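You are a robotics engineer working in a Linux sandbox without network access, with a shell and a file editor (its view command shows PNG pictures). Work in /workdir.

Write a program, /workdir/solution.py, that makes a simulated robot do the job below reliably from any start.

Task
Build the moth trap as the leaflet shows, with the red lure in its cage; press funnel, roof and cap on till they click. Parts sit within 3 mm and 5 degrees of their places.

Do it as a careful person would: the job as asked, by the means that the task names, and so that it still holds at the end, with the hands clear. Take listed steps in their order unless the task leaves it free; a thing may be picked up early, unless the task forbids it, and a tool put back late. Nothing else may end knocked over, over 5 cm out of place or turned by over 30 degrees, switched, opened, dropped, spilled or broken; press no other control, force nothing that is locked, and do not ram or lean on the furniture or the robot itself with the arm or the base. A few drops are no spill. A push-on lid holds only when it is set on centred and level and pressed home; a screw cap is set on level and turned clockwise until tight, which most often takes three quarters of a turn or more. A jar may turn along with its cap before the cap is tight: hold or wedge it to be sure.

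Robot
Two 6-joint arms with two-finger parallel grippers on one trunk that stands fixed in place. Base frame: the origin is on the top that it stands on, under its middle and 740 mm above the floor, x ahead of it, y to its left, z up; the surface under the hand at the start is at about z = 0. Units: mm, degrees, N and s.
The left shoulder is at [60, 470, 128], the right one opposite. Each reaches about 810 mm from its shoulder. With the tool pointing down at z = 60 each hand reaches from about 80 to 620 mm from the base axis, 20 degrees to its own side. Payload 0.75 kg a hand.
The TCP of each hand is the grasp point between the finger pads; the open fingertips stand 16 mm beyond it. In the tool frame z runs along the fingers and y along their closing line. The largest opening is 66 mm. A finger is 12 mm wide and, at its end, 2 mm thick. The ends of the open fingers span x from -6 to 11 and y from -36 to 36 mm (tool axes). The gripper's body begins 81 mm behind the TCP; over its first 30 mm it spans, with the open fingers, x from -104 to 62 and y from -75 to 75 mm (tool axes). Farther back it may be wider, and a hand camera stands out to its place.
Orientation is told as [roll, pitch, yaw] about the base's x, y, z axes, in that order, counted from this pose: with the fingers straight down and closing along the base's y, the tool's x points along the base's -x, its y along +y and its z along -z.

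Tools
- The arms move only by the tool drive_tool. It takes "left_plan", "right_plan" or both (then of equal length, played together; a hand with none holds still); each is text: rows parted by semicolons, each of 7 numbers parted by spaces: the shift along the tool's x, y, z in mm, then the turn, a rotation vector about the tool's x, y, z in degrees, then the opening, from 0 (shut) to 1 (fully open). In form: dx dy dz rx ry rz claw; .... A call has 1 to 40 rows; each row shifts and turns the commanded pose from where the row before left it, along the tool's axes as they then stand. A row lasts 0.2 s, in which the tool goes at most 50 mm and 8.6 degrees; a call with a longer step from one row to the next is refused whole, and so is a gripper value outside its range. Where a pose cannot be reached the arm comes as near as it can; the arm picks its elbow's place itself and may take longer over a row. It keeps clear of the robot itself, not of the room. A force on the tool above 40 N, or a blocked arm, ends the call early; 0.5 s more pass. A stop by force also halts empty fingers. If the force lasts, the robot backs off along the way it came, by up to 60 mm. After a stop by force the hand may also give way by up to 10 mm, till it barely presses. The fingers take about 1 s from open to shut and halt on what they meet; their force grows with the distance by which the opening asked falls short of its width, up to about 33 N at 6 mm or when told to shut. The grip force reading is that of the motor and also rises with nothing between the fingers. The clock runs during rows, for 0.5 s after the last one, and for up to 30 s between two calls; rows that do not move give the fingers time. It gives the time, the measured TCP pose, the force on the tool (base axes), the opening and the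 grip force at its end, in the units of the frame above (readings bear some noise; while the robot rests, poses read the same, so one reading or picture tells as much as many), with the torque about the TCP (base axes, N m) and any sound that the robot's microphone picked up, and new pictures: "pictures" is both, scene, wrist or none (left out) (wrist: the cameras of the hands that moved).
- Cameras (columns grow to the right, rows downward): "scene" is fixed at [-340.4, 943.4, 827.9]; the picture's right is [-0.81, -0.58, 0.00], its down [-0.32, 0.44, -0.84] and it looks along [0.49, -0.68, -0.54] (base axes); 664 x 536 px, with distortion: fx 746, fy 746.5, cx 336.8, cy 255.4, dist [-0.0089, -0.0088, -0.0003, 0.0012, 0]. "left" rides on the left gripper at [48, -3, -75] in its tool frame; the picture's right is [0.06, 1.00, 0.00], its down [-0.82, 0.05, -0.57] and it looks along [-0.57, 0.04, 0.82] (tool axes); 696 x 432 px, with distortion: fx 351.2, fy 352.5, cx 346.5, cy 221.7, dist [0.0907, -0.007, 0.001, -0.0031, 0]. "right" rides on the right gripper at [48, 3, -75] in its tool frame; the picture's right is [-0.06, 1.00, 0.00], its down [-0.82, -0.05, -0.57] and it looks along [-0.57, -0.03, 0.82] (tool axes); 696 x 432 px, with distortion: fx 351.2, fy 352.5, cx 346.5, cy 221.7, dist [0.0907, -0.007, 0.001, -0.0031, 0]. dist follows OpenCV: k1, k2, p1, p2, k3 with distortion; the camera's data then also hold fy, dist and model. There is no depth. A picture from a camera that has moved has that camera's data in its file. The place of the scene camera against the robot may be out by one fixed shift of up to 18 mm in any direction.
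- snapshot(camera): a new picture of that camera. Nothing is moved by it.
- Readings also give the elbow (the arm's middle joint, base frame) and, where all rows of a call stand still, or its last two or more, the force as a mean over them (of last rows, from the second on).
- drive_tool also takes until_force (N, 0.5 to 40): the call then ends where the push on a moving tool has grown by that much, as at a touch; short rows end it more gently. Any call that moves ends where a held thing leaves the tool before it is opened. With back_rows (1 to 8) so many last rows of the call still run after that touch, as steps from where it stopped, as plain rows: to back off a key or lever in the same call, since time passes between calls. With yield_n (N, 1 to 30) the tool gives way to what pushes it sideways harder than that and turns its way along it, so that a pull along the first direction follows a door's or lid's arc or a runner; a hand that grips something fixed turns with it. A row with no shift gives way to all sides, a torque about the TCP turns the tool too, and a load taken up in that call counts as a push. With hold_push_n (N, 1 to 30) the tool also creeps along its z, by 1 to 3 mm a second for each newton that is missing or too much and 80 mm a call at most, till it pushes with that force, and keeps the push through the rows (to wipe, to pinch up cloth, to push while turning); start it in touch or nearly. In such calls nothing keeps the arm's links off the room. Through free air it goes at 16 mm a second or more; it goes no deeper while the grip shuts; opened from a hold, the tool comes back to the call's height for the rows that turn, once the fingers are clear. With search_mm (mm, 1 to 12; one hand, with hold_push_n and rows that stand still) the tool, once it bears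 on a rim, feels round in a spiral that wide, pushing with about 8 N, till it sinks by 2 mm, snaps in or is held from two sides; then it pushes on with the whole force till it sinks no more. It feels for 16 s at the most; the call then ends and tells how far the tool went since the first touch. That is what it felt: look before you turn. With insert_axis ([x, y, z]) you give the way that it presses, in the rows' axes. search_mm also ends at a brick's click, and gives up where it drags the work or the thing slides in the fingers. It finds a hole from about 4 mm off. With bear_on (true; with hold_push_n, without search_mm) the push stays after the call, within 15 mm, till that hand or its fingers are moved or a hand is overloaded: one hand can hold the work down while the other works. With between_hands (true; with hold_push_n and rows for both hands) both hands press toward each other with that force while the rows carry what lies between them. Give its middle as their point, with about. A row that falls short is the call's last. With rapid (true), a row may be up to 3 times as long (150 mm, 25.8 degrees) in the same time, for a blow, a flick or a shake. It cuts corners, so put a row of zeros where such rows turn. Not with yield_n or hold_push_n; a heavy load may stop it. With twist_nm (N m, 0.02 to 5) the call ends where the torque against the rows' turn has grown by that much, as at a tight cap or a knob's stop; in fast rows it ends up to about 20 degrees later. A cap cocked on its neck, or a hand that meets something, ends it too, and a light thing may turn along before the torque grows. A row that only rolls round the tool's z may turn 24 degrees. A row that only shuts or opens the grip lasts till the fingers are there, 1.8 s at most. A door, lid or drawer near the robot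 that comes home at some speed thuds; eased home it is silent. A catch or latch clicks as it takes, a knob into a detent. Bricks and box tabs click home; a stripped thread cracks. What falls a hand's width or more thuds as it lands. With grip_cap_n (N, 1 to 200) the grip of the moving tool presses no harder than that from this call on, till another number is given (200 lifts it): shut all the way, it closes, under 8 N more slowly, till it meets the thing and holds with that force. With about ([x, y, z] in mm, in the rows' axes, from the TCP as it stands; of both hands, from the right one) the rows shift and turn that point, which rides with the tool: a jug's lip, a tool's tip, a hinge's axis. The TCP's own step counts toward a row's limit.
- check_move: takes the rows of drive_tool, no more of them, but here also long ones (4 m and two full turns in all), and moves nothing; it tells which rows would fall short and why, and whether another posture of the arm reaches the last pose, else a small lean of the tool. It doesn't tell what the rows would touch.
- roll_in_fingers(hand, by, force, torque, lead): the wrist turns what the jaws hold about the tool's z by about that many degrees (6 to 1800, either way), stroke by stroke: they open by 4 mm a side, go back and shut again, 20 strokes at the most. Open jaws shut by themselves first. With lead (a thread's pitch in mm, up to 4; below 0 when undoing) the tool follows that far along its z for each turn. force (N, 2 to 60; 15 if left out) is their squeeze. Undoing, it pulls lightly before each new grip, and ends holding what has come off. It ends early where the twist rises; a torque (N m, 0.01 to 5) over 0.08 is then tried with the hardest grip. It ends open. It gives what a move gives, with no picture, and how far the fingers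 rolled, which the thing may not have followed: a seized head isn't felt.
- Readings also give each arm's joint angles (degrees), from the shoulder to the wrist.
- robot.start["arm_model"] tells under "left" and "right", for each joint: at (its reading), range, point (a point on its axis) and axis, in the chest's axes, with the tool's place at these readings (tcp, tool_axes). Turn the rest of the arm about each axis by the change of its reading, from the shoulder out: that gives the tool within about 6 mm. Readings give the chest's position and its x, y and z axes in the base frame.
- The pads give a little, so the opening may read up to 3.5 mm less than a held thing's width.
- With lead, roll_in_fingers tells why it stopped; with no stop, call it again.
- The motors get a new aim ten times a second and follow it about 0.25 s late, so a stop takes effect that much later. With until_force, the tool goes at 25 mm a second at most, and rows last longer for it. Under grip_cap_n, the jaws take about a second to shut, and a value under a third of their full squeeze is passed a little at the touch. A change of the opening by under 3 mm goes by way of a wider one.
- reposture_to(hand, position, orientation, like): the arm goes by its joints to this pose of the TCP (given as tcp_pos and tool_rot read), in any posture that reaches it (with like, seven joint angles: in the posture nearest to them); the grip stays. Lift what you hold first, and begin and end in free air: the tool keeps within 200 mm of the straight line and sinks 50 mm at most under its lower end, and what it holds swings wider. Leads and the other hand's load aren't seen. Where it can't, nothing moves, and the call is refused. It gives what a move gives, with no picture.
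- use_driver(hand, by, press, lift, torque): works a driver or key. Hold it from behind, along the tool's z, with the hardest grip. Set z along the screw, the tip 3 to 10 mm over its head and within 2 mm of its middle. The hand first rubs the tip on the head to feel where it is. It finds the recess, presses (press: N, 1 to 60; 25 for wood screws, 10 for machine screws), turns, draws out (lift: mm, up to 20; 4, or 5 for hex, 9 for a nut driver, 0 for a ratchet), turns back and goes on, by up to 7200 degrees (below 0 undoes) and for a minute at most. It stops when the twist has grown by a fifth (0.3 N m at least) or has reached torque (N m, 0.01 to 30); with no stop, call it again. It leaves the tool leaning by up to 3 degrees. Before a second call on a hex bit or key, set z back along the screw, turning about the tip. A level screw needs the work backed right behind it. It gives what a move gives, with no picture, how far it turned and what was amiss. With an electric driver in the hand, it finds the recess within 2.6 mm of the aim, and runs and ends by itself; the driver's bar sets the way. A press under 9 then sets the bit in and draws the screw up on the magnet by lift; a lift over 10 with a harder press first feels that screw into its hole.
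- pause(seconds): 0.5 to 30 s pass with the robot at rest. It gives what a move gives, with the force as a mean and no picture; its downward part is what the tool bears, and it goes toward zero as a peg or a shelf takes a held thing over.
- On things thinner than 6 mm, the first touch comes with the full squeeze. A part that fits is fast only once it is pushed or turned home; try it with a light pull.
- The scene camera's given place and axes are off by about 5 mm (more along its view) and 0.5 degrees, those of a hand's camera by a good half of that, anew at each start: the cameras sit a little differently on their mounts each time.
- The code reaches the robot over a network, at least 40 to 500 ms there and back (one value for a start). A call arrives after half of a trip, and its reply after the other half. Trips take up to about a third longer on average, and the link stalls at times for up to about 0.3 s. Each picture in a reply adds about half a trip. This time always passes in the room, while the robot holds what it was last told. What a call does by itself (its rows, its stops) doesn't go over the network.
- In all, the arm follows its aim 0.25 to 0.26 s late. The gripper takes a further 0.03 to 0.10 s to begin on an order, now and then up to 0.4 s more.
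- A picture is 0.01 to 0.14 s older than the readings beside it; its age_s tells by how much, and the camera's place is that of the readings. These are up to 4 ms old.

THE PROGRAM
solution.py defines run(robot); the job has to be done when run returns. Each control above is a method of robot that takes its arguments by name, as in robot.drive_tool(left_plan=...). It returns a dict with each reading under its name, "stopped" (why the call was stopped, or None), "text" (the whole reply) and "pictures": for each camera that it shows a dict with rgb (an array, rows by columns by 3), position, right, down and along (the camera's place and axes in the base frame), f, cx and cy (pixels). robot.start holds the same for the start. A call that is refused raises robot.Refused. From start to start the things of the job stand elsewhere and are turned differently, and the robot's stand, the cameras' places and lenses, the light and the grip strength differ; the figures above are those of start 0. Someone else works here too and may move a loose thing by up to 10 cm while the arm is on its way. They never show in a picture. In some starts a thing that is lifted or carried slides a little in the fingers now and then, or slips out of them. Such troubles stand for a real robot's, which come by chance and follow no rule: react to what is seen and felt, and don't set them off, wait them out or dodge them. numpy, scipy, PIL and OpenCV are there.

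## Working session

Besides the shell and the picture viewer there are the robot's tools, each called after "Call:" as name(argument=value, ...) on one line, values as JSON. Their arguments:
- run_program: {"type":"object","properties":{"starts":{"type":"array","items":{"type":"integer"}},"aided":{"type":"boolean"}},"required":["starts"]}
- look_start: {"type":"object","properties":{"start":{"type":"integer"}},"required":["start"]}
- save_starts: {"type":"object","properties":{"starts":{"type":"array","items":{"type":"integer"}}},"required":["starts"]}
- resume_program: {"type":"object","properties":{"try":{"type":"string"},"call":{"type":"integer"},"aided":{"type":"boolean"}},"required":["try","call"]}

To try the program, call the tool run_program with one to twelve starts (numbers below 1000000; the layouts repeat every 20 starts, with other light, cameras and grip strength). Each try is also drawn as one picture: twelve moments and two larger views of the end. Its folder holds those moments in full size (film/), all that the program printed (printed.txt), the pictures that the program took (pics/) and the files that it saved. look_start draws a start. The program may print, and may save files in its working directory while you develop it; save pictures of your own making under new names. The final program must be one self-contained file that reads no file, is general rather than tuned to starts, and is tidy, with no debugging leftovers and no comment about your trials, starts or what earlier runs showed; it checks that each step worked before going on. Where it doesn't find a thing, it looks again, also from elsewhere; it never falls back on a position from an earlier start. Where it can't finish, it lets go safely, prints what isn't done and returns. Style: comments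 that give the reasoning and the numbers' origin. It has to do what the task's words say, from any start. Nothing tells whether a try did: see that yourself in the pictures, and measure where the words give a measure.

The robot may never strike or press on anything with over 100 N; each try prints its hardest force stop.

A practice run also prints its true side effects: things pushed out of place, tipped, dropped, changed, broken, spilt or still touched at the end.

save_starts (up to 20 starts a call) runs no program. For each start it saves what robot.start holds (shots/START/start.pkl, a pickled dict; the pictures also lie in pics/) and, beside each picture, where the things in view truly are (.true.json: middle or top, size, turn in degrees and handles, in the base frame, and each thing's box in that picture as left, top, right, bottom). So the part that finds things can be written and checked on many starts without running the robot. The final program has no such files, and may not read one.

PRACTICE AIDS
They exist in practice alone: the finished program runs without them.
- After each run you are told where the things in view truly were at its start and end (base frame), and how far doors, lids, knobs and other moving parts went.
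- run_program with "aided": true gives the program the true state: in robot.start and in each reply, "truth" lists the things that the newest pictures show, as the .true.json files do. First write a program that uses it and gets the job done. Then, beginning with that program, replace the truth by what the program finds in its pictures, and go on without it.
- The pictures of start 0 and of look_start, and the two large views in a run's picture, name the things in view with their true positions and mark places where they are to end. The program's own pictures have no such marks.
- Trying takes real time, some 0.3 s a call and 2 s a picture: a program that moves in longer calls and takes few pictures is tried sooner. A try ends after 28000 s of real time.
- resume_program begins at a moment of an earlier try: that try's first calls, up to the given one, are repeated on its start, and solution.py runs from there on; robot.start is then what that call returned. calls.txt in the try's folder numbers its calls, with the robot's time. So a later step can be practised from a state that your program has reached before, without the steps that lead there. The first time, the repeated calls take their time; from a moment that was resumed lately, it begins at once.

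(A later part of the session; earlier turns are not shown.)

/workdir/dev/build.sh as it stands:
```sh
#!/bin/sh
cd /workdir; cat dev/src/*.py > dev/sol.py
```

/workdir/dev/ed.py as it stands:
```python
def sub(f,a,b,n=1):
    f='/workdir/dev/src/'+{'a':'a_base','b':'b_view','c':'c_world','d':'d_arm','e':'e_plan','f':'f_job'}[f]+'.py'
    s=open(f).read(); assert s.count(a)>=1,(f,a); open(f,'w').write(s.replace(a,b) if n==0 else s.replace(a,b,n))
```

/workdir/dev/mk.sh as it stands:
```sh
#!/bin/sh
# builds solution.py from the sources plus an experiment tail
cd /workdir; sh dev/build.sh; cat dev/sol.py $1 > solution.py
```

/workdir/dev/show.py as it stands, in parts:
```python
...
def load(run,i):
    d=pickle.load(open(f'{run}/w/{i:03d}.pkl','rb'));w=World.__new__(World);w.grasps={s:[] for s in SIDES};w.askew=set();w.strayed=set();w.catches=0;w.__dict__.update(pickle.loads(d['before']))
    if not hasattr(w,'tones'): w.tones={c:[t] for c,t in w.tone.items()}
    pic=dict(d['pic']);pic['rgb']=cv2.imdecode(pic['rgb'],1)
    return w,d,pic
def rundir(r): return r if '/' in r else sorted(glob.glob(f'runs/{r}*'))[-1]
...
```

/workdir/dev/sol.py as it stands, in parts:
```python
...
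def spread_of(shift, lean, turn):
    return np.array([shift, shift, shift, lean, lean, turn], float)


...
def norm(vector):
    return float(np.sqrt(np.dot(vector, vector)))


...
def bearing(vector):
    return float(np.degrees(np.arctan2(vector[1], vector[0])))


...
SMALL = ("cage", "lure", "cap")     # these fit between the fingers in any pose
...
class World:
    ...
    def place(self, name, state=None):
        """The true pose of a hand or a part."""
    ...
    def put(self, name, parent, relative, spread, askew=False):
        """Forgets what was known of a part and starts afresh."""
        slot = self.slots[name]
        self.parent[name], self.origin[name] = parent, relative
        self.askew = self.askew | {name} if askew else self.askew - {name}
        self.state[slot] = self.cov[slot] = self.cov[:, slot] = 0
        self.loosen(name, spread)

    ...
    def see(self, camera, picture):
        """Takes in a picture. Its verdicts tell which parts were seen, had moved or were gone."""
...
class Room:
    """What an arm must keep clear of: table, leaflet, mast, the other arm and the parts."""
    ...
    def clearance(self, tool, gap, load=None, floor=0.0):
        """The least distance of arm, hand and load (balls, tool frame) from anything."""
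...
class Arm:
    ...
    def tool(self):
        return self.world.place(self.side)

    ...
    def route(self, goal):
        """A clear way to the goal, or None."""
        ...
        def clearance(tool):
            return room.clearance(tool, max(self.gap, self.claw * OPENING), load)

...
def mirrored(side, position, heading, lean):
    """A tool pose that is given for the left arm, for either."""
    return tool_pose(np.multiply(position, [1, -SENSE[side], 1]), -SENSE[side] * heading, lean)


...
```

```bash
cd /workdir; cat > dev/t50.py <<'EOF'
from show import *
for i in range(83,90):
    w,d,pic=load(rundir('071_start174'),i);w.see(d['camera'],pic);print(i,round(bearing(w.place('cap')[:3,0]),1),np.sqrt(w.cov.diagonal()[w.slots['cap']][5]).round(1))
EOF
python dev/t50.py; cd dev; python - <<'EOF'
from ed import sub
sub('d','''                wanted = min(25, *[0.8 * max(free, 0) + 0.1 * norm(tool[:3, 3] - at) for at, free in ends
                                   if free > -np.inf])
''','''                wanted = min(25, *[0.8 * max(free, 0) + 0.1 * norm(tool[:3, 3] - at) for at, free in ends])
''')
sub('c','''        self.put(root, None, place, spread_of(25, 8, 8), askew)
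''','''        stands_round = root in SMALL and abs(place[2, 2]) > 0.9     # its turn doesn't show and would only wander
        self.put(root, None, place, spread_of(25, 8, 0.5 if stands_round else 8), askew)
''')
EOF
cd ..; sh dev/mk.sh dev/xdrop3.py; cat > dev/t48.py <<'EOF'
from show import *
w,d,pic=load(rundir('071_start174'),89);w.see(d['camera'],pic)
a=Arm(None,w,'left');room=Room(w,'left');p=a.route(mirrored('left',[190,330,340],-55,20));print(len(p),[round(room.clearance(t,66)) for t in p])
EOF
python dev/t48.py; awk '/DROP cap/{f=1} f' runs/071_start177/log.txt | cut -c1-140 | sed -n 13,32p;  python dev/show.py 071_start177 "[94,95]" 2 1 ro
```

```text
83 -0.0 8.0
84 -4.0 6.9
85 -10.6 5.1
86 -10.7 4.9
87 -10.6 5.0
88 -18.5 2.3
89 -16.3 1.9
42 [10, 21, 34, 34, 28, 29, 30, 27, 28, 28, 32, 37, 42, 49, 57, 65, 73, 82, 92, 102, 113, 124, 135, 147, 159, 170, 170, 170, 170, 170, 170, 170, 170, 170, 170, 170, 170, 170, 170, 170, 170, 170]
  #95 c313 t661 right pot:s(8,-1,-0) funnel:s(8,-1,-0) roof:s(8,-1,-0)
  #96 c315 t665 right pot:s(8,-1,-0) funnel:s(8,-1,-0)
  #97 c318 t676 left roof:s(8,-1,-0) cage:s(8,-1,-1)
  #98 c320 t680 left roof:s(8,-1,-0) cap:m(10,-3,-3) cage:s(8,-1,-1)
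  #99 c322 t689 right pot:t(8,-1,-0) funnel:s(8,-1,-0) roof:s(8,-1,-0) cage:s(8,-1,-1)
  #100 c326 t709 left roof:s(8,-1,-0) cap:s(10,-3,-3) cage:s(8,-1,-1)
  #101 c328 t716 right pot:t(8,-1,-0) funnel:s(8,-1,-0) roof:s(8,-1,-0)
  #102 c332 t734 left roof:s(8,-1,-0) cap:s(10,-3,-3) cage:s(8,-1,-1)
  #103 c334 t739 left roof:s(8,-1,-0)
Trouble: there is no good view of the cap.
STEP cap
  #104 c336 t747 scene pot:s(8,-1,-0) funnel:s(8,-1,-0) roof:s(8,-1,-0) cap:s(3,1,-3) cage:s(9,-1,-1)
  #105 c338 t753 right funnel:s(8,-1,-0) roof:s(8,-1,-0)
  #106 c340 t757 right pot:s(8,-1,-0)
  #107 c343 t769 left roof:s(8,-1,-0) cage:s(9,-1,-1)
  #108 c345 t772 left roof:s(8,-1,-0) cap:m(10,-3,-3) cage:s(9,-1,-1)
  #109 c347 t782 right pot:s(8,-1,-0) funnel:s(8,-1,-0) roof:s(8,-1,-0) cage:s(8,-1,-1)
  #110 c351 t801 left roof:s(8,-1,-0) cap:s(10,-3,-3) cage:s(8,-1,-1)
  #111 c353 t808 right pot:s(8,-1,-0) funnel:s(8,-1,-0) roof:s(8,-1,-0)
  #112 c357 t826 left roof:s(8,-1,-0) cap:s(10,-3,-3) cage:s(8,-1,-1)
94 {'pot': None, 'funnel': 'seen', 'roof': 'seen', 'cap': 'moved', 'cage': 'seen', 'lure': 'hidden'} [('pot', (0.28), (0.9), (0.03), (0.74), (49.8)), ('pot', 'near', (0.63), (44.0)), ('funnel', (0.26), (0.99), (0.01), (0.8), (1.3)), ('roof', (0.46), (0.98), (0.01), (0.99), (0.8)), ('cap', 0.0, 0.0, 1.0, 0, None), ('cage', (0.2), (0.95), (0.0), 0, None), ('cage', 'near', (0.89), (1.4)), ('cap', (1.0), (0.92), (0.09), (0.78), (0.7)), ('cap', 'near', (0.78), (0.6))]
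95 {'pot': 'seen', 'funnel': 'seen', 'roof': 'seen', 'cap': None, 'cage': 'hidden', 'lure': 'hidden'} [('pot', (0.38), (0.95), (0.0), (0.7), (119.7)), ('pot', 'near', (0.71), (4.9)), ('funnel', (0.66), (1.0), (0.0), (0.88), (4.6)), ('roof', (0.17), (1.0), (0.04), (0.9), (1.3)), ('cap', (0.94), (0.88), (0.1), (0.57), (41.3)), ('cap', 'near', (0.6), (34.4))]
```

View /workdir/dev/v/a.png

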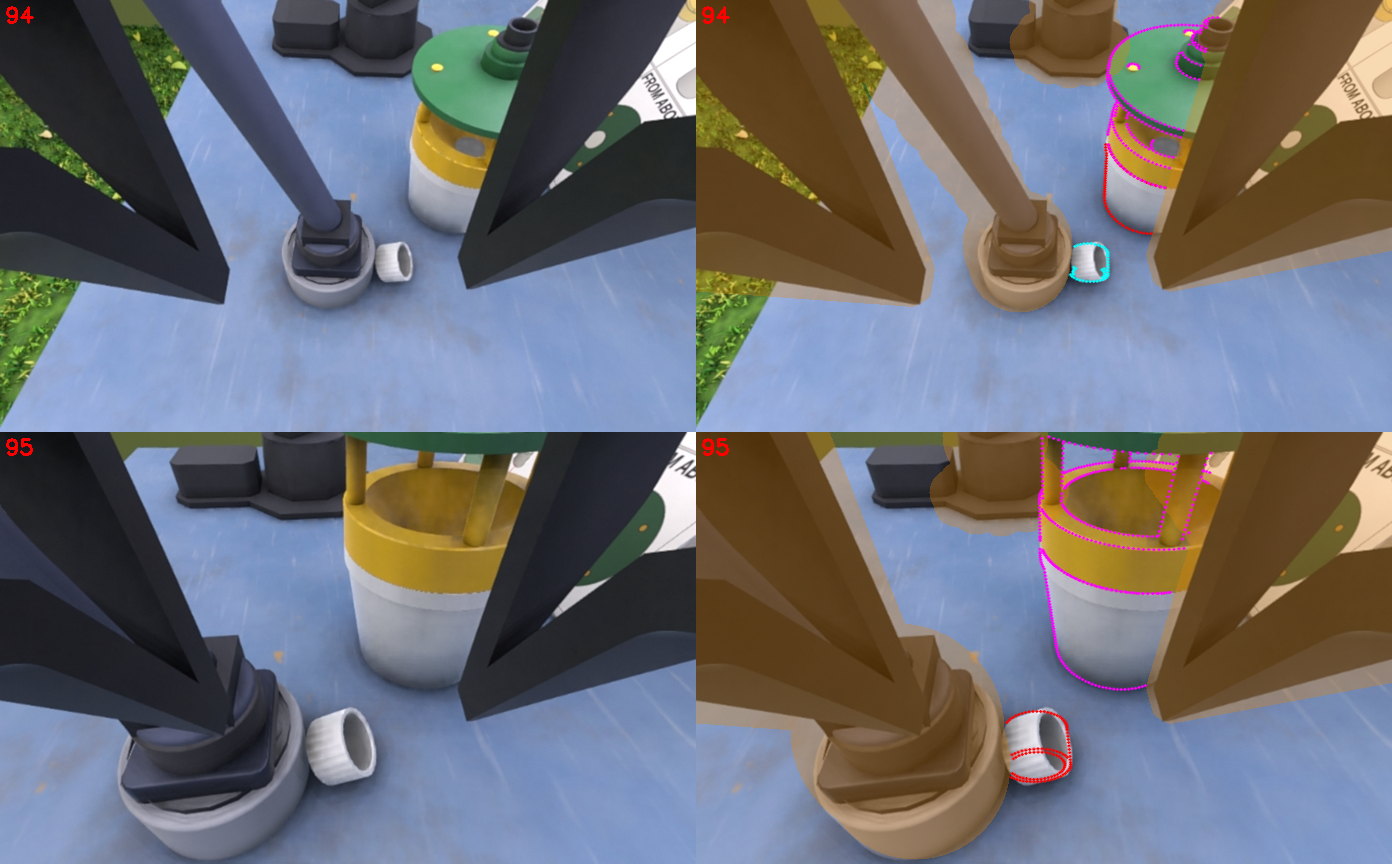

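```bash
cd /workdir; grep -n "stands_round" dev/src/*.py; grep -n "wanted = min" dev/src/*.py; awk 'length>120 && !/# DEV/' dev/src/*.py; ls runs | tail -2; sh dev/mk.sh dev/xdev.py; python -m py_compile solution.py && tail -12 solution.py
```

```text
dev/src/c_world.py:357:        stands_round = root in SMALL and abs(place[2, 2]) > 0.9     # its turn doesn't show and would only wander
dev/src/c_world.py:358:        self.put(root, None, place, spread_of(25, 8, 0.5 if stands_round else 8), askew)
dev/src/d_arm.py:319:                wanted = min(25, *[0.8 * max(free, 0) + 0.1 * norm(tool[:3, 3] - at) for at, free in ends])
071_start181
071_start182


import sys; sys.path.insert(0,'/workdir/dev')
from rec import Rec
_run=run
def run(robot):
    import traceback
    robot=Rec(robot,globals())
    try: _run(robot)
    except Exception as e:
        print('  '+traceback.format_exc().replace('\n','\n  '));robot.short.insert(0,'CRASH '+repr(e)[:100])
    finally: robot.finish()
```

```bash
cd /workdir; ls; ls dev dev/src; wc -l dev/src/*.py; cat dev/final.sh; cat dev/mk.sh; ls runs | tail -15
```

```text
__pycache__
dev
pics
runs
shots
solution.py
start0
dev:
__pycache__
ba.py
ba4.pkl
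build.sh
crop.py
dims.py
ed.py
final.sh
fing.py
geo.py
head.txt
lib0.py
lint.py
mk.sh
mont.py
mv.py
near.py
pm.py
rec.py
replay.py
sh2.py
sheet.py
show.py
sol.py
sol_old.py
solution_final_1.py
solution_final_2.py
solution_safe_1.py
src
src_v1
sum.py
t1.py
t10.py
t11.py
t12.py
t13.py
t14.py
t15.py
t16.py
t17.py
t18.py
t19.py
t2.py
t20.py
t21.py
t22.py
t23.py
t24.py
t25.py
t26.py
t27.py
t28.py
t29.py
t3.py
t30.py
t31.py
t32.py
t33.py
t34.py
t35.py
t36.py
t37.py
t38.py
t39.py
t4.py
t40.py
t41.py
t42.py
t43.py
t44.py
t45.py
t46.py
t47.py
t48.py
t49.py
t5.py
t50.py
t6.py
t7.py
t8.py
t9.py
v
viz.py
x1.py
x2.py
x3.py
x3t.py
x4.py
x5.py
x6.py
xdeaf.py
xdev.py
xdrop.py
xdrop3.py
xlib.py
xmend.py
xp_head.py
xp_pop.py
zoom.py

dev/src:
a_base.py
b_view.py
c_world.py
d_arm.py
e_plan.py
f_job.py
   332 dev/src/a_base.py
   507 dev/src/b_view.py
   362 dev/src/c_world.py
   366 dev/src/d_arm.py
   188 dev/src/e_plan.py
   572 dev/src/f_job.py
  2327 total
#!/bin/sh
# the clean, self-contained program
cd /workdir; cat dev/head.txt dev/src/*.py | grep -v '# DEV' > solution.py; python -m py_compile solution.py && wc -l solution.py
#!/bin/sh
# builds solution.py from the sources plus an experiment tail
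cd /workdir; sh dev/build.sh; cat dev/sol.py $1 > solution.py
070_start171
070_start172
070_start173
071_start165
071_start166
071_start171
071_start174
071_start175
071_start176
071_start177
071_start178
071_start179
071_start180
071_start181
071_start182
```

```bash
cd /workdir; cat dev/head.txt dev/src/a_base.py
```

```text
"""Builds the moth trap: funnel onto the pot, roof onto the funnel's posts, cage into the roof,
red lure into the cage, cap onto the roof. That is the leaflet's order.

The arms' readings are off by millimetres and degrees, so nothing rests on them alone:
  - Every picture is matched against models of the parts. One filter turns these matches into the
    poses of the parts and the errors of arms and cameras (View, World).
  - Grasps and ways are planned from those poses, clear of everything else (Room, best_grasp).
  - One hand fits a part while the other looks on from the side. Each step is checked: a grip by
    the gap between the fingers, a press by its click, a seat by a picture (Job).
  - A part that has moved, slipped or fallen is looked for and taken again.
"""

from collections import namedtuple
from itertools import chain, islice

import cv2
import numpy as np
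from scipy.spatial.distance import cdist

SIDES = ("left", "right")
X_AXIS, Y_AXIS, UP = np.eye(3)
ORIGIN = np.eye(4)


# ----------------------------------------------------------------------------
# Poses: 4 x 4 matrices, in mm; angles in degrees
# ----------------------------------------------------------------------------

def rot(vector):
    return cv2.Rodrigues(np.radians(np.asarray(vector, float)))[0]


def rotvec(matrix):
    return np.degrees(cv2.Rodrigues(np.ascontiguousarray(matrix))[0].ravel())


def pose(position=(0, 0, 0), turn=ORIGIN[:3, :3]):
    result = ORIGIN.copy()
    result[:3, :3], result[:3, 3] = turn, position
    return result


def inv(frame):
    return pose(-frame[:3, :3].T @ frame[:3, 3], frame[:3, :3].T)


def apply(frame, points):
    return np.asarray(points, float) @ frame[:3, :3].T + frame[:3, 3]


def nudged(frame, step):
    """The frame shifted by step[:3] and turned by step[3:] about its own origin (outer axes)."""
    return pose(frame[:3, 3] + step[:3], rot(step[3:]) @ frame[:3, :3])


def between(start, end):
    """The step for which nudged(start, step) is end."""
    return np.r_[end[:3, 3] - start[:3, 3], rotvec(end[:3, :3] @ start[:3, :3].T)]


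def raised(frame, height):
    return pose(frame[:3, 3] + height * UP, frame[:3, :3])


def spread_of(shift, lean, turn):
    return np.array([shift, shift, shift, lean, lean, turn], float)


def pivoted(spread, lever):
    """The covariance of a pose that shifts by these spreads and turns about a point, lever away."""
    modes = np.diag(spread)
    modes[3:, :3] = np.cross(np.radians(modes[3:, 3:]), lever)
    return modes.T @ modes


def norm(vector):
    return float(np.sqrt(np.dot(vector, vector)))


def wrap(angle, period=360):
    return (angle + period / 2) % period - period / 2


def bearing(vector):
    return float(np.degrees(np.arctan2(vector[1], vector[0])))


def outward(angle):
    return rot(angle * UP)[:, 0]


def tilt(frame):
    return float(np.degrees(np.arccos(np.clip(frame[2, 2], -1, 1))))


def ring(radius, height, count, phase=0.0):
    angle = np.radians(phase) + np.arange(count) * 2 * np.pi / count
    return np.c_[radius * np.cos(angle), radius * np.sin(angle), np.full(count, float(height))]


def grid(*axes):
    return np.stack(np.meshgrid(*axes, indexing="ij"), -1).reshape(-1, len(axes)).astype(float)


# ----------------------------------------------------------------------------
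# The parts. All are turned shapes; the figures are measured from close
# pictures, with z = 0 at the foot of the upright part.
# ----------------------------------------------------------------------------

TABLE, WHITE, YELLOW, GREEN, RED, BLACK, OTHER = range(7)


class Solid:
    """An outline of (radius, z, sharp) corners, spun about an upright axis.

    It runs outward along the underside, up the outside and back over the top.
    Corners marked sharp show as crisp circles in a picture.
    """

    def __init__(self, colour, outline, at=(0, 0, 0)):
        self.colour, self.at = colour, np.array(at, float)
        self.r, self.z, self.sharp = np.array(outline, float).T
        dr, self.dz = np.diff(self.r), np.diff(self.z)
        # The light comes from above: faces that look up are bright, those in a hole are dark.
        self.shade = (-dr - 0.3 * (self.dz < 0) * abs(self.dz)) / np.hypot(dr, self.dz)
        self.dz = np.where(self.dz == 0, 1e-3, self.dz)
        self.slope = dr / self.dz

    def hit(self, eye, rays):
        """Where along each ray the solid is first met, and the shade of that face."""
        eye = eye - self.at
        a0, a1 = self.r[:-1] + self.slope * (eye[2] - self.z[:-1]), self.slope * rays[:, 2:]
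        a = (rays[:, :2] ** 2).sum(1)[:, None] - a1 ** 2
        b = (rays[:, :2] @ eye[:2])[:, None] - a0 * a1
        with np.errstate(all="ignore"):
            root = np.sqrt(b * b - a * (eye[:2] @ eye[:2] - a0 ** 2))
            t = np.stack([(-b - root) / a, (-b + root) / a])
            along = (eye[2] + t * rays[:, 2:] - self.z[:-1]) / self.dz
            t = np.where((along >= 0) & (along <= 1) & (t > 0), t, np.inf).min(0)
        return t.min(1), self.shade[t.argmin(1)]

    def distance(self, points):
        """From the surface; below zero inside."""
        points = points - self.at
        r, z = np.hypot(points[:, :1], points[:, 1:2]) - self.r[:-1], points[:, 2:] - self.z[:-1]
        dr = np.diff(self.r)
        along = np.clip((r * dr + z * self.dz) / (dr ** 2 + self.dz ** 2), 0, 1)
        crossings = ((z / self.dz >= 0) & (z / self.dz < 1) & (r < self.slope * z)).sum(1)
        return np.hypot(r - along * dr, z - along * self.dz).min(1) * (1 - 2 * (crossings % 2))

    def edges(self, eye, spacing):
        """Points and tangents of the sharp circles and of the side contours seen from eye."""
        points, tangents = [np.zeros((0, 3))], [np.zeros((0, 3))]
        for r, z in zip(self.r[self.sharp > 0], self.z[self.sharp > 0]):
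            unit = ring(1, 0, int(np.clip(2 * np.pi * r / spacing, 12, 160)))
            points.append(r * unit + z * UP)
            tangents.append(np.cross(UP, unit))
        eye = eye - self.at
        for r, z, dz, slope in zip(self.r, self.z, self.dz, self.slope):
            cosine = (r + slope * (eye[2] - z)) / max(norm(eye[:2]), 1e-6)
            if dz > 4 and abs(cosine) < 0.97:
                rise = np.linspace(0, dz, int(np.clip(dz / spacing, 2, 30)) + 2)[1:-1, None]
                for sign in (-1, 1):
                    unit = outward(bearing(eye) + sign * np.degrees(np.arccos(cosine)))
                    points.append((r + slope * rise) * unit + (z + rise) * UP)
                    tangents.append(np.tile(slope * unit + UP, (len(rise), 1)))
        return np.vstack(points) + self.at, np.vstack(tangents)


class Shape:
    def __init__(self, *solids):
        self.solids, self.colour = solids, solids[0].colour
        self.radius = solids[0].r.max()
        self.height = max(solid.z.max() for solid in solids)
        self.middle = self.height / 2 * UP
        self.hull = np.vstack([ring(r, z, int(6 + r / 4)) + solid.at for solid in solids
                               for r, z in zip(solid.r, solid.z) if r > 0])
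        body = np.vstack([ring(r, z, 10) for r, z in zip(solids[0].r, solids[0].z) if r > 0.6 * self.radius])
        self.core = body.mean(0) + 0.8 * (body - body.mean(0))      # well inside any outline
        # On its side it lies so that its middle is lowest.
        self.rest_tilts = 0, min(range(80, 91), key=lambda angle: apply(
            self.grounded(rot(angle * Y_AXIS)), self.middle)[2]), 180

    def grounded(self, turn, spot=(0, 0)):
        """The pose with this turn in which it touches the table, its middle over the spot."""
        solid = self.solids[0]
        lowest = min((solid.z * turn[2, 2] - solid.r * norm(turn[2, :2])).min(), (self.hull @ turn[2]).min())
        return pose([*(spot[:2] - (turn @ self.middle)[:2]), -lowest], turn)

    def rests(self, tilts, bearings, floor=0.0):
        """Poses at these tilts, toward so many bearings, on a floor of that height."""
        return [raised(self.grounded(rot(turn * UP) @ rot(angle * Y_AXIS)), floor) for angle in tilts
                for turn in np.arange(bearings if angle % 180 else 1) * 360 / bearings]

    def settled(self, place):
        """The pose in which it comes to rest from about this one: standing, lying or upside down."""
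        change = min((angle - tilt(place) for angle in self.rest_tilts), key=abs)
        turn = rot(change * outward(bearing(place[:3, 2]) + 90)) @ place[:3, :3]
        return self.grounded(turn, apply(place, self.middle))

    def reversed(self, place):
        """The pose with its ends swapped."""
        return place @ pose(self.height * UP, rot(180 * Y_AXIS))

    def distance(self, balls):
        """Of the nearest ball. Beyond 25 mm the enclosing cylinder stands in for the shape."""
        beyond = np.maximum(np.c_[np.hypot(balls[:, 0], balls[:, 1]) - self.radius,
                                  abs(balls[:, 2] - self.height / 2) - self.height / 2], 0)
        away = np.hypot(*beyond.T) - balls[:, 3]
        near = balls[away < 25]
        if not len(near):
            return away.min()
        return min(25, *[(solid.distance(near[:, :3]) - near[:, 3]).min() for solid in self.solids])


POST_CIRCLE = 57.0
POSTS = ring(POST_CIRCLE, 0, 4, 45)
SHAPES = {
    "pot": Shape(Solid(WHITE, [(0, 0, 0), (51.8, 0, 1), (63.5, 93, 0), (65.1, 93, 1), (65.1, 105, 1),
                               (60.7, 105, 1), (49, 3, 0), (0, 3, 0)])),
    "funnel": Shape(Solid(YELLOW, [(16, 0, 0), (58.4, 0, 1), (58.4, 8, 0), (65, 8, 1), (65, 35.5, 1),
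                                   (51, 35.5, 1), (16, 0.9, 1), (16, 0, 0)]),
                    *[Solid(YELLOW, [(6, 35.5, 0), (6, 78, 1), (3.2, 78, 0), (3.2, 85, 0),
                                     (2, 86.8, 1), (0, 87.5, 0)], at) for at in POSTS]),
    "roof": Shape(Solid(GREEN, [(12.1, 5.6, 0), (78, 5.6, 1), (78, 12.6, 1), (21, 19.6, 1), (21, 31.7, 1),
                                (15.8, 31.7, 0), (15.8, 40, 1), (12.1, 40, 1), (12.1, 5.6, 0)]),
                  *[Solid(YELLOW, [(4.8, 15.5, 0), (4.8, 16.3, 1), (0, 16.4, 0)], at) for at in POSTS],
                  *[Solid(GREEN, [(0, 0, 0), (7, 0, 0), (7, 5.6, 0)], at) for at in POSTS]),
    "cap": Shape(Solid(WHITE, [(0, 23, 0), (17.3, 23, 0), (17.3, 0, 1), (20.9, 0, 1), (20.9, 25.5, 1),
                               (0, 25.5, 0)])),
    "cage": Shape(Solid(BLACK, [(0, 0, 0), (9.4, 0, 1), (11.4, 2, 1), (11.4, 40, 0), (15.5, 40, 1),
                                (15.5, 42, 1), (11.4, 42, 0), (11.4, 53, 1), (9.4, 53, 1), (9.4, 2, 0), (0, 2, 0)])),
    "lure": Shape(Solid(RED, [(0, 0, 0), (6.45, 0, 1), (6.45, 21.2, 1), (0, 21.2, 0)])),
}
SMALL = ("cage", "lure", "cap")     # these fit between the fingers in any pose
MARKED = ("funnel", "roof")         # these have posts or dots, so their turn shows and matters
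ON_TABLE = np.array([1, 1, 0.002, 0.002, 0.002, 1])     # there a part can only slide and turn


# ----------------------------------------------------------------------------
# The robot. Link lengths and joint ranges are those of robot.start["arm_model"].
# ----------------------------------------------------------------------------

SHOULDER = {"left": np.array([60, 470, 128.0]), "right": np.array([60, -470, 128.0])}
SENSE = {"left": -1, "right": 1}            # the arms' turning joints count in mirrored senses
UPPER_ARM, FOREARM, HAND = np.array([60, 0, 300.0]), 300.0, 200.0
JOINT_RANGE = np.array([[-175, -104, 2, -175, -105, -175], [175, 70, 178, 175, 126, 175]])
FINGERS_DOWN = np.diag([-1.0, 1, -1])
OPENING = 66.0
TIP = np.array([2.5, 0, 16.0])              # middle of the fingertips, tool frame


def tool_pose(position, heading, lean=0.0):
    """Fingers closing level, leaning from straight down toward the heading; the camera is behind."""
    return pose(position, rot(heading * UP) @ rot(-lean * Y_AXIS) @ FINGERS_DOWN)


def forward(side, joints, stretch=(0, 0)):
    """Elbow, wrist and tool pose at these joint angles."""
    sense = SENSE[side]
    turn = rot(sense * joints[0] * UP) @ rot(joints[1] * Y_AXIS)
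    elbow = SHOULDER[side] + turn @ (UPPER_ARM + stretch[0] * UP)
    turn = turn @ rot(joints[2] * Y_AXIS)
    wrist = elbow + (FOREARM + stretch[1]) * turn[:, 2]
    turn = turn @ rot(sense * joints[3] * UP) @ rot(joints[4] * Y_AXIS) @ rot(sense * joints[5] * UP)
    return elbow, wrist, pose(wrist + HAND * turn[:, 2], turn)


def inverse(side, tool):
    """Joint angles for a tool pose (elbow up, wrist bent down), or None beyond the reach."""
    reach = tool[:3, 3] - HAND * tool[:3, 2] - SHOULDER[side]
    upper, span = norm(UPPER_ARM), norm(reach)
    if not 100 < span < upper + FOREARM:
        return None
    waist = bearing(reach)
    kink = np.degrees(np.arctan2(UPPER_ARM[0], UPPER_ARM[2]))
    bend = np.degrees(np.arccos((span ** 2 - upper ** 2 - FOREARM ** 2) / (2 * upper * FOREARM)))
    lift = np.degrees(np.arccos((span ** 2 + upper ** 2 - FOREARM ** 2) / (2 * upper * span)))
    shoulder = np.degrees(np.arctan2(norm(reach[:2]), reach[2])) - lift - kink
    rest = (rot(waist * UP) @ rot((shoulder + bend + kink) * Y_AXIS)).T @ tool[:3, :3]
    return np.array([SENSE[side] * waist, shoulder, bend + kink, SENSE[side] * bearing(rest[:, 2]),
                     tilt(rest), SENSE[side] * bearing([-rest[2, 0], rest[2, 1]])])


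def rod(start, end, radius):
    """A row of balls (x, y, z, radius) that fills a capsule."""
    count = int(norm(np.subtract(end, start)) / radius) + 2
    return np.c_[np.linspace(start, end, count), np.full(count, float(radius))]


def moved(frame, balls):
    return np.c_[apply(frame, balls[:, :3]), balls[:, 3]]


# The gripper's body is the box given for it, and the wrist behind that.
GRIPPER_BODY = np.vstack([
    np.c_[grid(np.linspace(-89, 47, 7), np.linspace(-60, 60, 6), [-96, -125]), np.full(84, 16.0)],
    rod([0, 0, -140], [0, 0, -200], 45)])
# The mast between the arms leans back from its foot; each arm stands on a wide plate.
MAST = np.vstack([rod([0, 0, 10], [0, 0, 50], 55), rod([0, 0, 70], [-130, 0, 560], 28)])
ARM_FEET = {side: np.vstack([np.c_[ring(75, 0, 12) + at * [1, 1, 0], np.full(12, 32.0)],
                             rod(at * [1, 1, 0.2], at, 65)]) for side, at in SHOULDER.items()}


def finger_balls():
    """One finger, with its pad at y = 0. It is a wedge, 2 mm thick and 11 mm wide at its tip."""
    balls = []
    for back in (2, 7, 14, 24, 37, 53, 72):
        half_thick, half_wide = min(1 + 0.19 * back, 13), 5.5 + 0.3 * back
        balls += [(TIP[0] + x, half_thick, TIP[2] - back, 1.2 * half_thick)
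                  for x in np.linspace(-1, 1, 3) * (half_wide - half_thick)]
    return np.array(balls)


FINGER = finger_balls()


def hand_balls(gap):
    """Fingers and body, tool frame."""
    return np.vstack([FINGER + gap / 2 * np.eye(4)[1], (FINGER + gap / 2 * np.eye(4)[1]) * [1, -1, 1, 1],
                      GRIPPER_BODY])


def arm_balls(side, joints, tool, gap):
    """Hand, forearm and upper arm."""
    elbow, wrist, _ = forward(side, joints)
    return [moved(tool, hand_balls(gap)), rod(wrist, elbow, 38), rod(elbow, SHOULDER[side], 42)]


# The leaflet is a sheet of 420 by 300 mm that leans back by 28 degrees from the front edge of its
# foot. Its frame stands in the middle of that edge, with x pointing back.
LEAFLET_HALF_WIDTH, LEAFLET_TOP, LEAFLET_DEPTH = 210.0, np.array([141, 0, 265.0]), 193.0
LEAFLET_DOUBT = 6.0     # it is measured more coarsely than the parts
LEAFLET_BALLS = np.vstack([rod(along * reach - 200 * Y_AXIS, along * reach + 200 * Y_AXIS, 22)
                           for reach in (LEAFLET_TOP, LEAFLET_DEPTH * X_AXIS)
                           for along in np.linspace(0.06, 0.97, 10)])


def leaflet_distance(points):
    """From the wedge that the sheet and its foot fill, in the leaflet's frame."""
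    face = points @ np.cross(LEAFLET_TOP, Y_AXIS) / norm(LEAFLET_TOP)
    beyond = np.c_[np.maximum(face, points[:, 2] - LEAFLET_TOP[2]),
                   abs(points[:, 1]) - LEAFLET_HALF_WIDTH, points[:, 0] - LEAFLET_DEPTH]
    return np.linalg.norm(np.maximum(beyond, 0), axis=1) + np.minimum(beyond.max(1), 0)
```

```bash
cd /workdir; sed -n 1,300p dev/src/f_job.py
```

```text
# ----------------------------------------------------------------------------
# The job
# ----------------------------------------------------------------------------

def mirrored(side, position, heading, lean):
    """A tool pose that is given for the left arm, for either."""
    return tool_pose(np.multiply(position, [1, -SENSE[side], 1]), -SENSE[side] * heading, lean)


class Job:
    def __init__(self, robot):
        self.robot, self.world = robot, World(robot.start)
        self.arms = {side: Arm(robot, self.world, side) for side in SIDES}
        self.to_fit = list(SEATS)

    def other(self, arm):
        return self.arms[other_side(arm.side)]

    # ---- looking ----

    def park(self, *arms):
        """High up on the arm's own side, with its camera on the middle of the table."""
        for first in arms or self.arms.values():
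            for arm in (first, self.other(first), first):   # the other one may have to make way
                rest = mirrored(arm.side, [190, 330, 340], -55, 20)
                arm.claw = float(not arm.held)
                path = [] if norm(between(arm.tool, rest)) < 25 else arm.route(rest)
                if path:
                    arm.move(*path)
                if arm is first and path is not None:
                    break

    def overview(self):
        return self.world.look(self.robot, "scene")

    def survey(self):
        """Looks the table over from above the leaflet's height, which also calibrates the arms."""
        for camera in ("scene", *SIDES):
            self.world.see(camera, self.robot.start["pictures"][camera])
        for arm in self.arms.values():
            room = Room(self.world, arm.side)
            arm.move(*[tool for tool in climb(arm.side, arm.tool, lambda tool: room.clearance(tool, OPENING))
                       if tool[2, 3] < 350])
        views = []
        for arm in (self.arms["right"], self.arms["left"]):
            for position, heading, lean in (([300, 200, 340], -50, 15), ([170, 200, 340], -110, 0),
                                            ([200, 200, 340], 10, 25), ([190, 330, 340], -55, 20)):
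                arm.travel(mirrored(arm.side, position, heading, lean))
                arm.look()
                views.append(arm.view)
        self.world.leaflet = find_leaflet([*views, self.overview()], self.world.places())

    def known(self, name):
        return name in self.world.parent and self.world.chain(name)[-1] not in self.world.lost

    def free_arms(self, spot):
        """The nearer first."""
        return sorted((arm for arm in self.arms.values() if not arm.held),
                      key=lambda arm: norm(spot - SHOULDER[arm.side]))

    def find(self, name, from_afar=True):
        """Unless the part's place is known, looks for it: with the scene camera if from_afar,
        then with the hands, first where it was and then everywhere."""
        if self.known(name):
            return
        near = self.world.place(name)[:3, 3] * [1, 1, 0] if name in self.world.parent else 250 * X_AXIS
        self.park()
        if from_afar:
            self.overview()
        table = grid(range(-100, 621, 60), range(-540, 541, 60), [20])
        for turn in (0, -50, 50):       # each round looks from another side
            spots = table[np.linalg.norm(table - near, axis=1).argsort()]
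            while len(spots) and not self.known(name):
                spot, spots, arm = spots[0], spots[1:], self.free_arms(spots[0])[0]
                self.park(self.other(arm))
                tool = next(arm.viewpoints(spot, 40, [380, 440, 320], [70, 55, 85],
                                           turn + np.array([0, 35, -35, 80, -80])), None)
                if tool is not None and arm.look_from(tool) and len(spots):
                    spots = spots[~in_view(arm.view, spots, self.world.places(name))]
        if not self.known(name):
            raise Missing(f"the {name} is nowhere to be seen")

    def inspect(self, name, aside=0):
        """Looks at a part from near by, so many degrees aside, till it is seen to stand still."""
        shape = SHAPES[name]
        for turn in (0, 35, -35, 70, -70):
            self.find(name, from_afar=not turn)     # from afar, a dark edge of an arm may pass for it again
            target = apply(self.world.place(name), shape.middle)
            for arm in self.free_arms(target):
                tool = next(arm.viewpoints(target, shape.radius + shape.height / 2,
                                           [240, 300, 360], [60, 75, 45], [aside + turn]), None)
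                if tool is not None:
                    verdict = arm.look_from(tool).get(name)
                    if verdict == "seen" or verdict == "moved" and arm.look().get(name) == "seen":
                        return
                    if turn:
                        self.world.lose(self.carrier(name))
                    break
        raise Trouble(f"there is no good view of the {name}")

    # ---- taking and putting down ----

    def carrier(self, name):
        """What comes along when this part is lifted: the whole trap if it is fitted, else itself."""
        return name if name in self.to_fit else "pot"

    def take(self, name, plan):
        """Grips a part as plan() advises and lifts it. Returns the arm, or None if there is no plan."""
        world, width, root = self.world, HOLDS[name].width, self.carrier(name)
        for attempt, aside in enumerate((0, 0, 35, -35)):   # the same view would repeat a mistake
            self.find(name)
            if attempt or name in world.askew or tilt(world.place(name)) > 45:
                self.inspect(name, aside)
            grasp = plan()
            print("   plan", name, grasp and (round(grasp.cost, 1), grasp.side, round(tilt(grasp.tool @ pose(turn=FINGERS_DOWN))), round(tilt(world.place(name))), grasp.opening))  # DEV
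            if grasp is None:
                return None
            world.grasps[grasp.side].append(grasp.tool)
            arm = self.arms[grasp.side]
            self.park(self.other(arm))
            if self.reach_for(arm, name, grasp):
                arm.rise(0)
                arm.set_claw(0)
                # The pads give by up to 3.5 mm; the pot's rim is only 4 mm thick.
                if max(width - 5, 1.5) < arm.gap < width + 4:
                    world.put(root, arm.side, inv(arm.tool) @ world.place(root), spread_of(1.5, 4, 3))
                    arm.handle, arm.heard = name, ""
                    arm.rise(HOVER)
                    arm.look()
                    return arm
                print(f"The fingers missed the {name}.")
                arm.set_claw(grasp.opening)
            arm.rise(grasp.tool[2, 3] + 2 * HOVER - arm.tool[2, 3])
            arm.claw = 1.0
        raise Trouble(f"the {name} could not be gripped")

    def reach_for(self, arm, name, grasp):
        """Brings the open fingers round a part, looking on the way whether it is still there."""
        hold = inv(self.world.place(name)) @ grasp.tool

        def goal(height=0):
            return raised(self.world.place(name) @ hold, height)

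        arm.claw = 1.0
        arm.travel(goal(2 * HOVER))
        self.world.loosen(self.carrier(name), spread_of(1.5, 1, 1))
        first = arm.look().get(name)    # from up here a hand that leans far looks over the part
        if first not in ("seen", "hidden") or norm(between(goal(), grasp.tool)) > 10:
            return False
        arm.claw = grasp.opening / OPENING
        arm.settle(goal(HOVER), 2)
        second = arm.look().get(name)
        if second != "seen" and (first, second) != ("seen", "there") or norm(between(goal(), grasp.tool)) > 10:
            return False
        if not arm.settle(goal(3), 2) or arm.look().get(name) in ("moved", "gone"):
            return False
        near = arm.settle(goal(), 1.2)
        if near and name == "roof" and arm.push < TOUCH:
            arm.dip(goal(-3)[2, 3])     # its boss is low, so the fingertips go on till they touch
        print("   grip", near, between(goal(), arm.tool), arm.push)  # DEV
        return near

    def let_go(self, arm, parent, relative, spread):
        """Takes the push off, opens the fingers a little and draws the hand up."""
        arm.rise(0)
        self.world.put(arm.held, parent, relative, spread)
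        width = arm.gap
        for _ in range(3):
            arm.set_claw(min(width + RELEASE, OPENING))
            if arm.gap > width + RELEASE / 2:
                break
            # The fingertips are caught in an opening, as in the cage's mouth, and would lift it.
            arm.set_claw(max(width - 4, 0))
            arm.rise(6)
        arm.rise(2 * HOVER)
        arm.set_claw(OPENING)

    def put_down(self, arm, stands):
        """Sets what the hand holds on the table, in the first of these poses that it can reach."""
        world, root = self.world, arm.held
        self.measure_held(arm, arm.handle)
        room = Room(world, arm.side, alone=True)
        for stand in stands:
            cost, turn = best_turn_at(room, arm.handle, stand, world.relative(root), (0, HOVER))
            if cost < 15:
                break
        else:
            raise Trouble(f"there is no place to put the {root} down")

        def goal(height):
            return raised(stand @ pose(turn=rot(turn * UP)) @ inv(world.relative(root)), height)

        arm.travel(goal(HOVER))
        world.loosen(root, spread_of(1.5, 2, 2))
        arm.look()
        arm.settle(goal(POISE), 2)
        for depth in (3, 6, 9, 12):     # till the table stops it
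            arm.dip(goal(-depth)[2, 3])
            if arm.push > TOUCH or arm.tool[2, 3] > goal(5 - depth)[2, 3]:
                break
        print("   put", depth, between(goal(0), arm.tool), arm.push)  # DEV
        self.let_go(arm, None, SHAPES[root].settled(world.place(root)), spread_of(4, 1, 4))
        arm.look()

    def measure_held(self, arm, name):
        """How the part hangs in the fingers, seen by the other hand if this one can't tell."""
        other, target = self.other(arm), apply(self.world.place(name), SHAPES[name].middle)
        if arm.look().get(name) not in MEASURED:
            for tool in islice(other.viewpoints(target, SHAPES[name].radius + 40, [280, 340, 420, 520],
                                                [35, 50], [0, 30, -30]), 2):
                if other.look_from(tool).get(name) in MEASURED:
                    break
        self.park(other)

    def stands(self, root, side):
        """Poses on free spots of the table, the best first: upright, and on its side if it has toppled."""
        world, shape = self.world, SHAPES[root]
        place, joined = world.place(root), world.stack(root)
        others = {name: at for name, at in world.places().items() if name not in joined}
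        radius = SHAPES["roof" if root == "pot" else root].radius
        turns = [rot(bearing(place[:3, 0]) * UP)] * (tilt(place) < 135)
        crosswise = world.parent[root] in SIDES and tilt(world.relative(root)) < 120    # it was taken lying
        if root in SMALL and (crosswise or tilt(place) > 45):
            turns += [rot(turn * UP) @ rot(shape.rest_tilts[1] * Y_AXIS) for turn in range(0, 360, 45)]
        # The trap belongs between the arms; loose parts on the given side of it, well away.
        favourite, ample = ([270, 0], 70) if root == "pot" else ([260, -200 * SENSE[side]], 110)
        rated, spots = [], []
        for spot in grid(np.arange(120, 461, 20), np.arange(-340, 341, 20)):
            room = elbow_room(world, spot, radius, others)
            if room > 12:
                rated.append((norm((spot - favourite) * [0.5, 1]) - 2 * min(room, ample), spot))
        for _, spot in sorted(rated, key=lambda item: item[0]):
            if all(norm(spot - other) > 45 for other in spots):
                spots.append(spot)
                yield from (shape.grounded(turn, spot) for turn in turns)

    def rearrange(self, root, to_fit, gain=0):
        """Carries a loose part, or the trap, to where these parts are easier to fit by at least gain.

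        Tells whether it did.
        """
        world = self.world
        joined, places = world.stack(root), world.places()
        # The trap is carried by its topmost part that is fast.
        handle = [part for part in SHAPES if part == root
                  or part in joined and part not in (*SMALL, *self.to_fit)][-1]
        now, options = cost_of_rest(world, to_fit, places), []
        if now < gain + 2 or not can_grip(world, handle, places):
            return False
        stands = self.stands(root, self.free_arms(places[root][:3, 3])[0].side)
        for stand in islice(stands, 40):    # the first few that are of any use are compared
            after = {part: stand @ inv(places[root]) @ places[part] for part in joined}
            cost = cost_of_rest(world, to_fit, {**places, **after})
            options += [(cost, stand)] if cost < np.inf else []
            if len(options) == (4 if tilt(places[root]) < 45 else 18):
                break
        for cost, stand in sorted(options, key=lambda option: option[0]):
            if cost >= now - gain:
                break

            def plan():
                places = world.places()
                rest = {part: place for part, place in places.items() if part not in joined}
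                return best_grasp(world, handle, places, lambda side, tool: best_turn_at(
                    Room(world, side, rest, alone=True), handle, stand, inv(tool) @ places[root], (0, HOVER))[0])

            print("   rearrange", handle, round(now, 1), round(cost, 1), stand[:3, 3], stand[:3, 2])  # DEV
            arm = self.take(handle, plan)
            if arm:
                self.put_down(arm, chain([stand], self.stands(root, arm.side)))
                return True
        return False

    # ---- fitting ----

    def sight(self, arm, name, slack):
        """Looks with both hands till it is sure where the held part is against its seat.

        Since the last look, part and trap may have shifted by about slack.
        """
        world, seat, other = self.world, SEATS[name], self.other(arm)
        world.loosen(name, spread_of(slack, slack, slack))
        world.loosen("pot", spread_of(slack, slack, slack))
        trap = world.place("pot")
        looks = [arm.look(), other.look()] if other.watches == name else [arm.look()]
        target = apply(world.place(seat.base), (seat.height + seat.entry + 10) * UP)
        views = other.viewpoints(target, 90, [230, 270, 320, 400, 500], [33, 22, 45], [35, -35, 0, 60, -60, 18, -18])
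        for tool in chain(islice(views, 4), [None]):
            sure = len(looks) > 1 and world.shows(looks[-1], "pot") and world.doubt(name, seat.base) < 0.6
            if sure or "pot" in world.lost or norm(between(trap, world.place("pot"))[:3]) > 15:
                break
            if tool is None:
                looks.append(self.overview().verdicts)
            else:
                looks.append(other.look_from(tool))
                other.watches = name
        if not any(world.shows(verdicts, "pot") for verdicts in looks):
            world.lost.add("pot")
```

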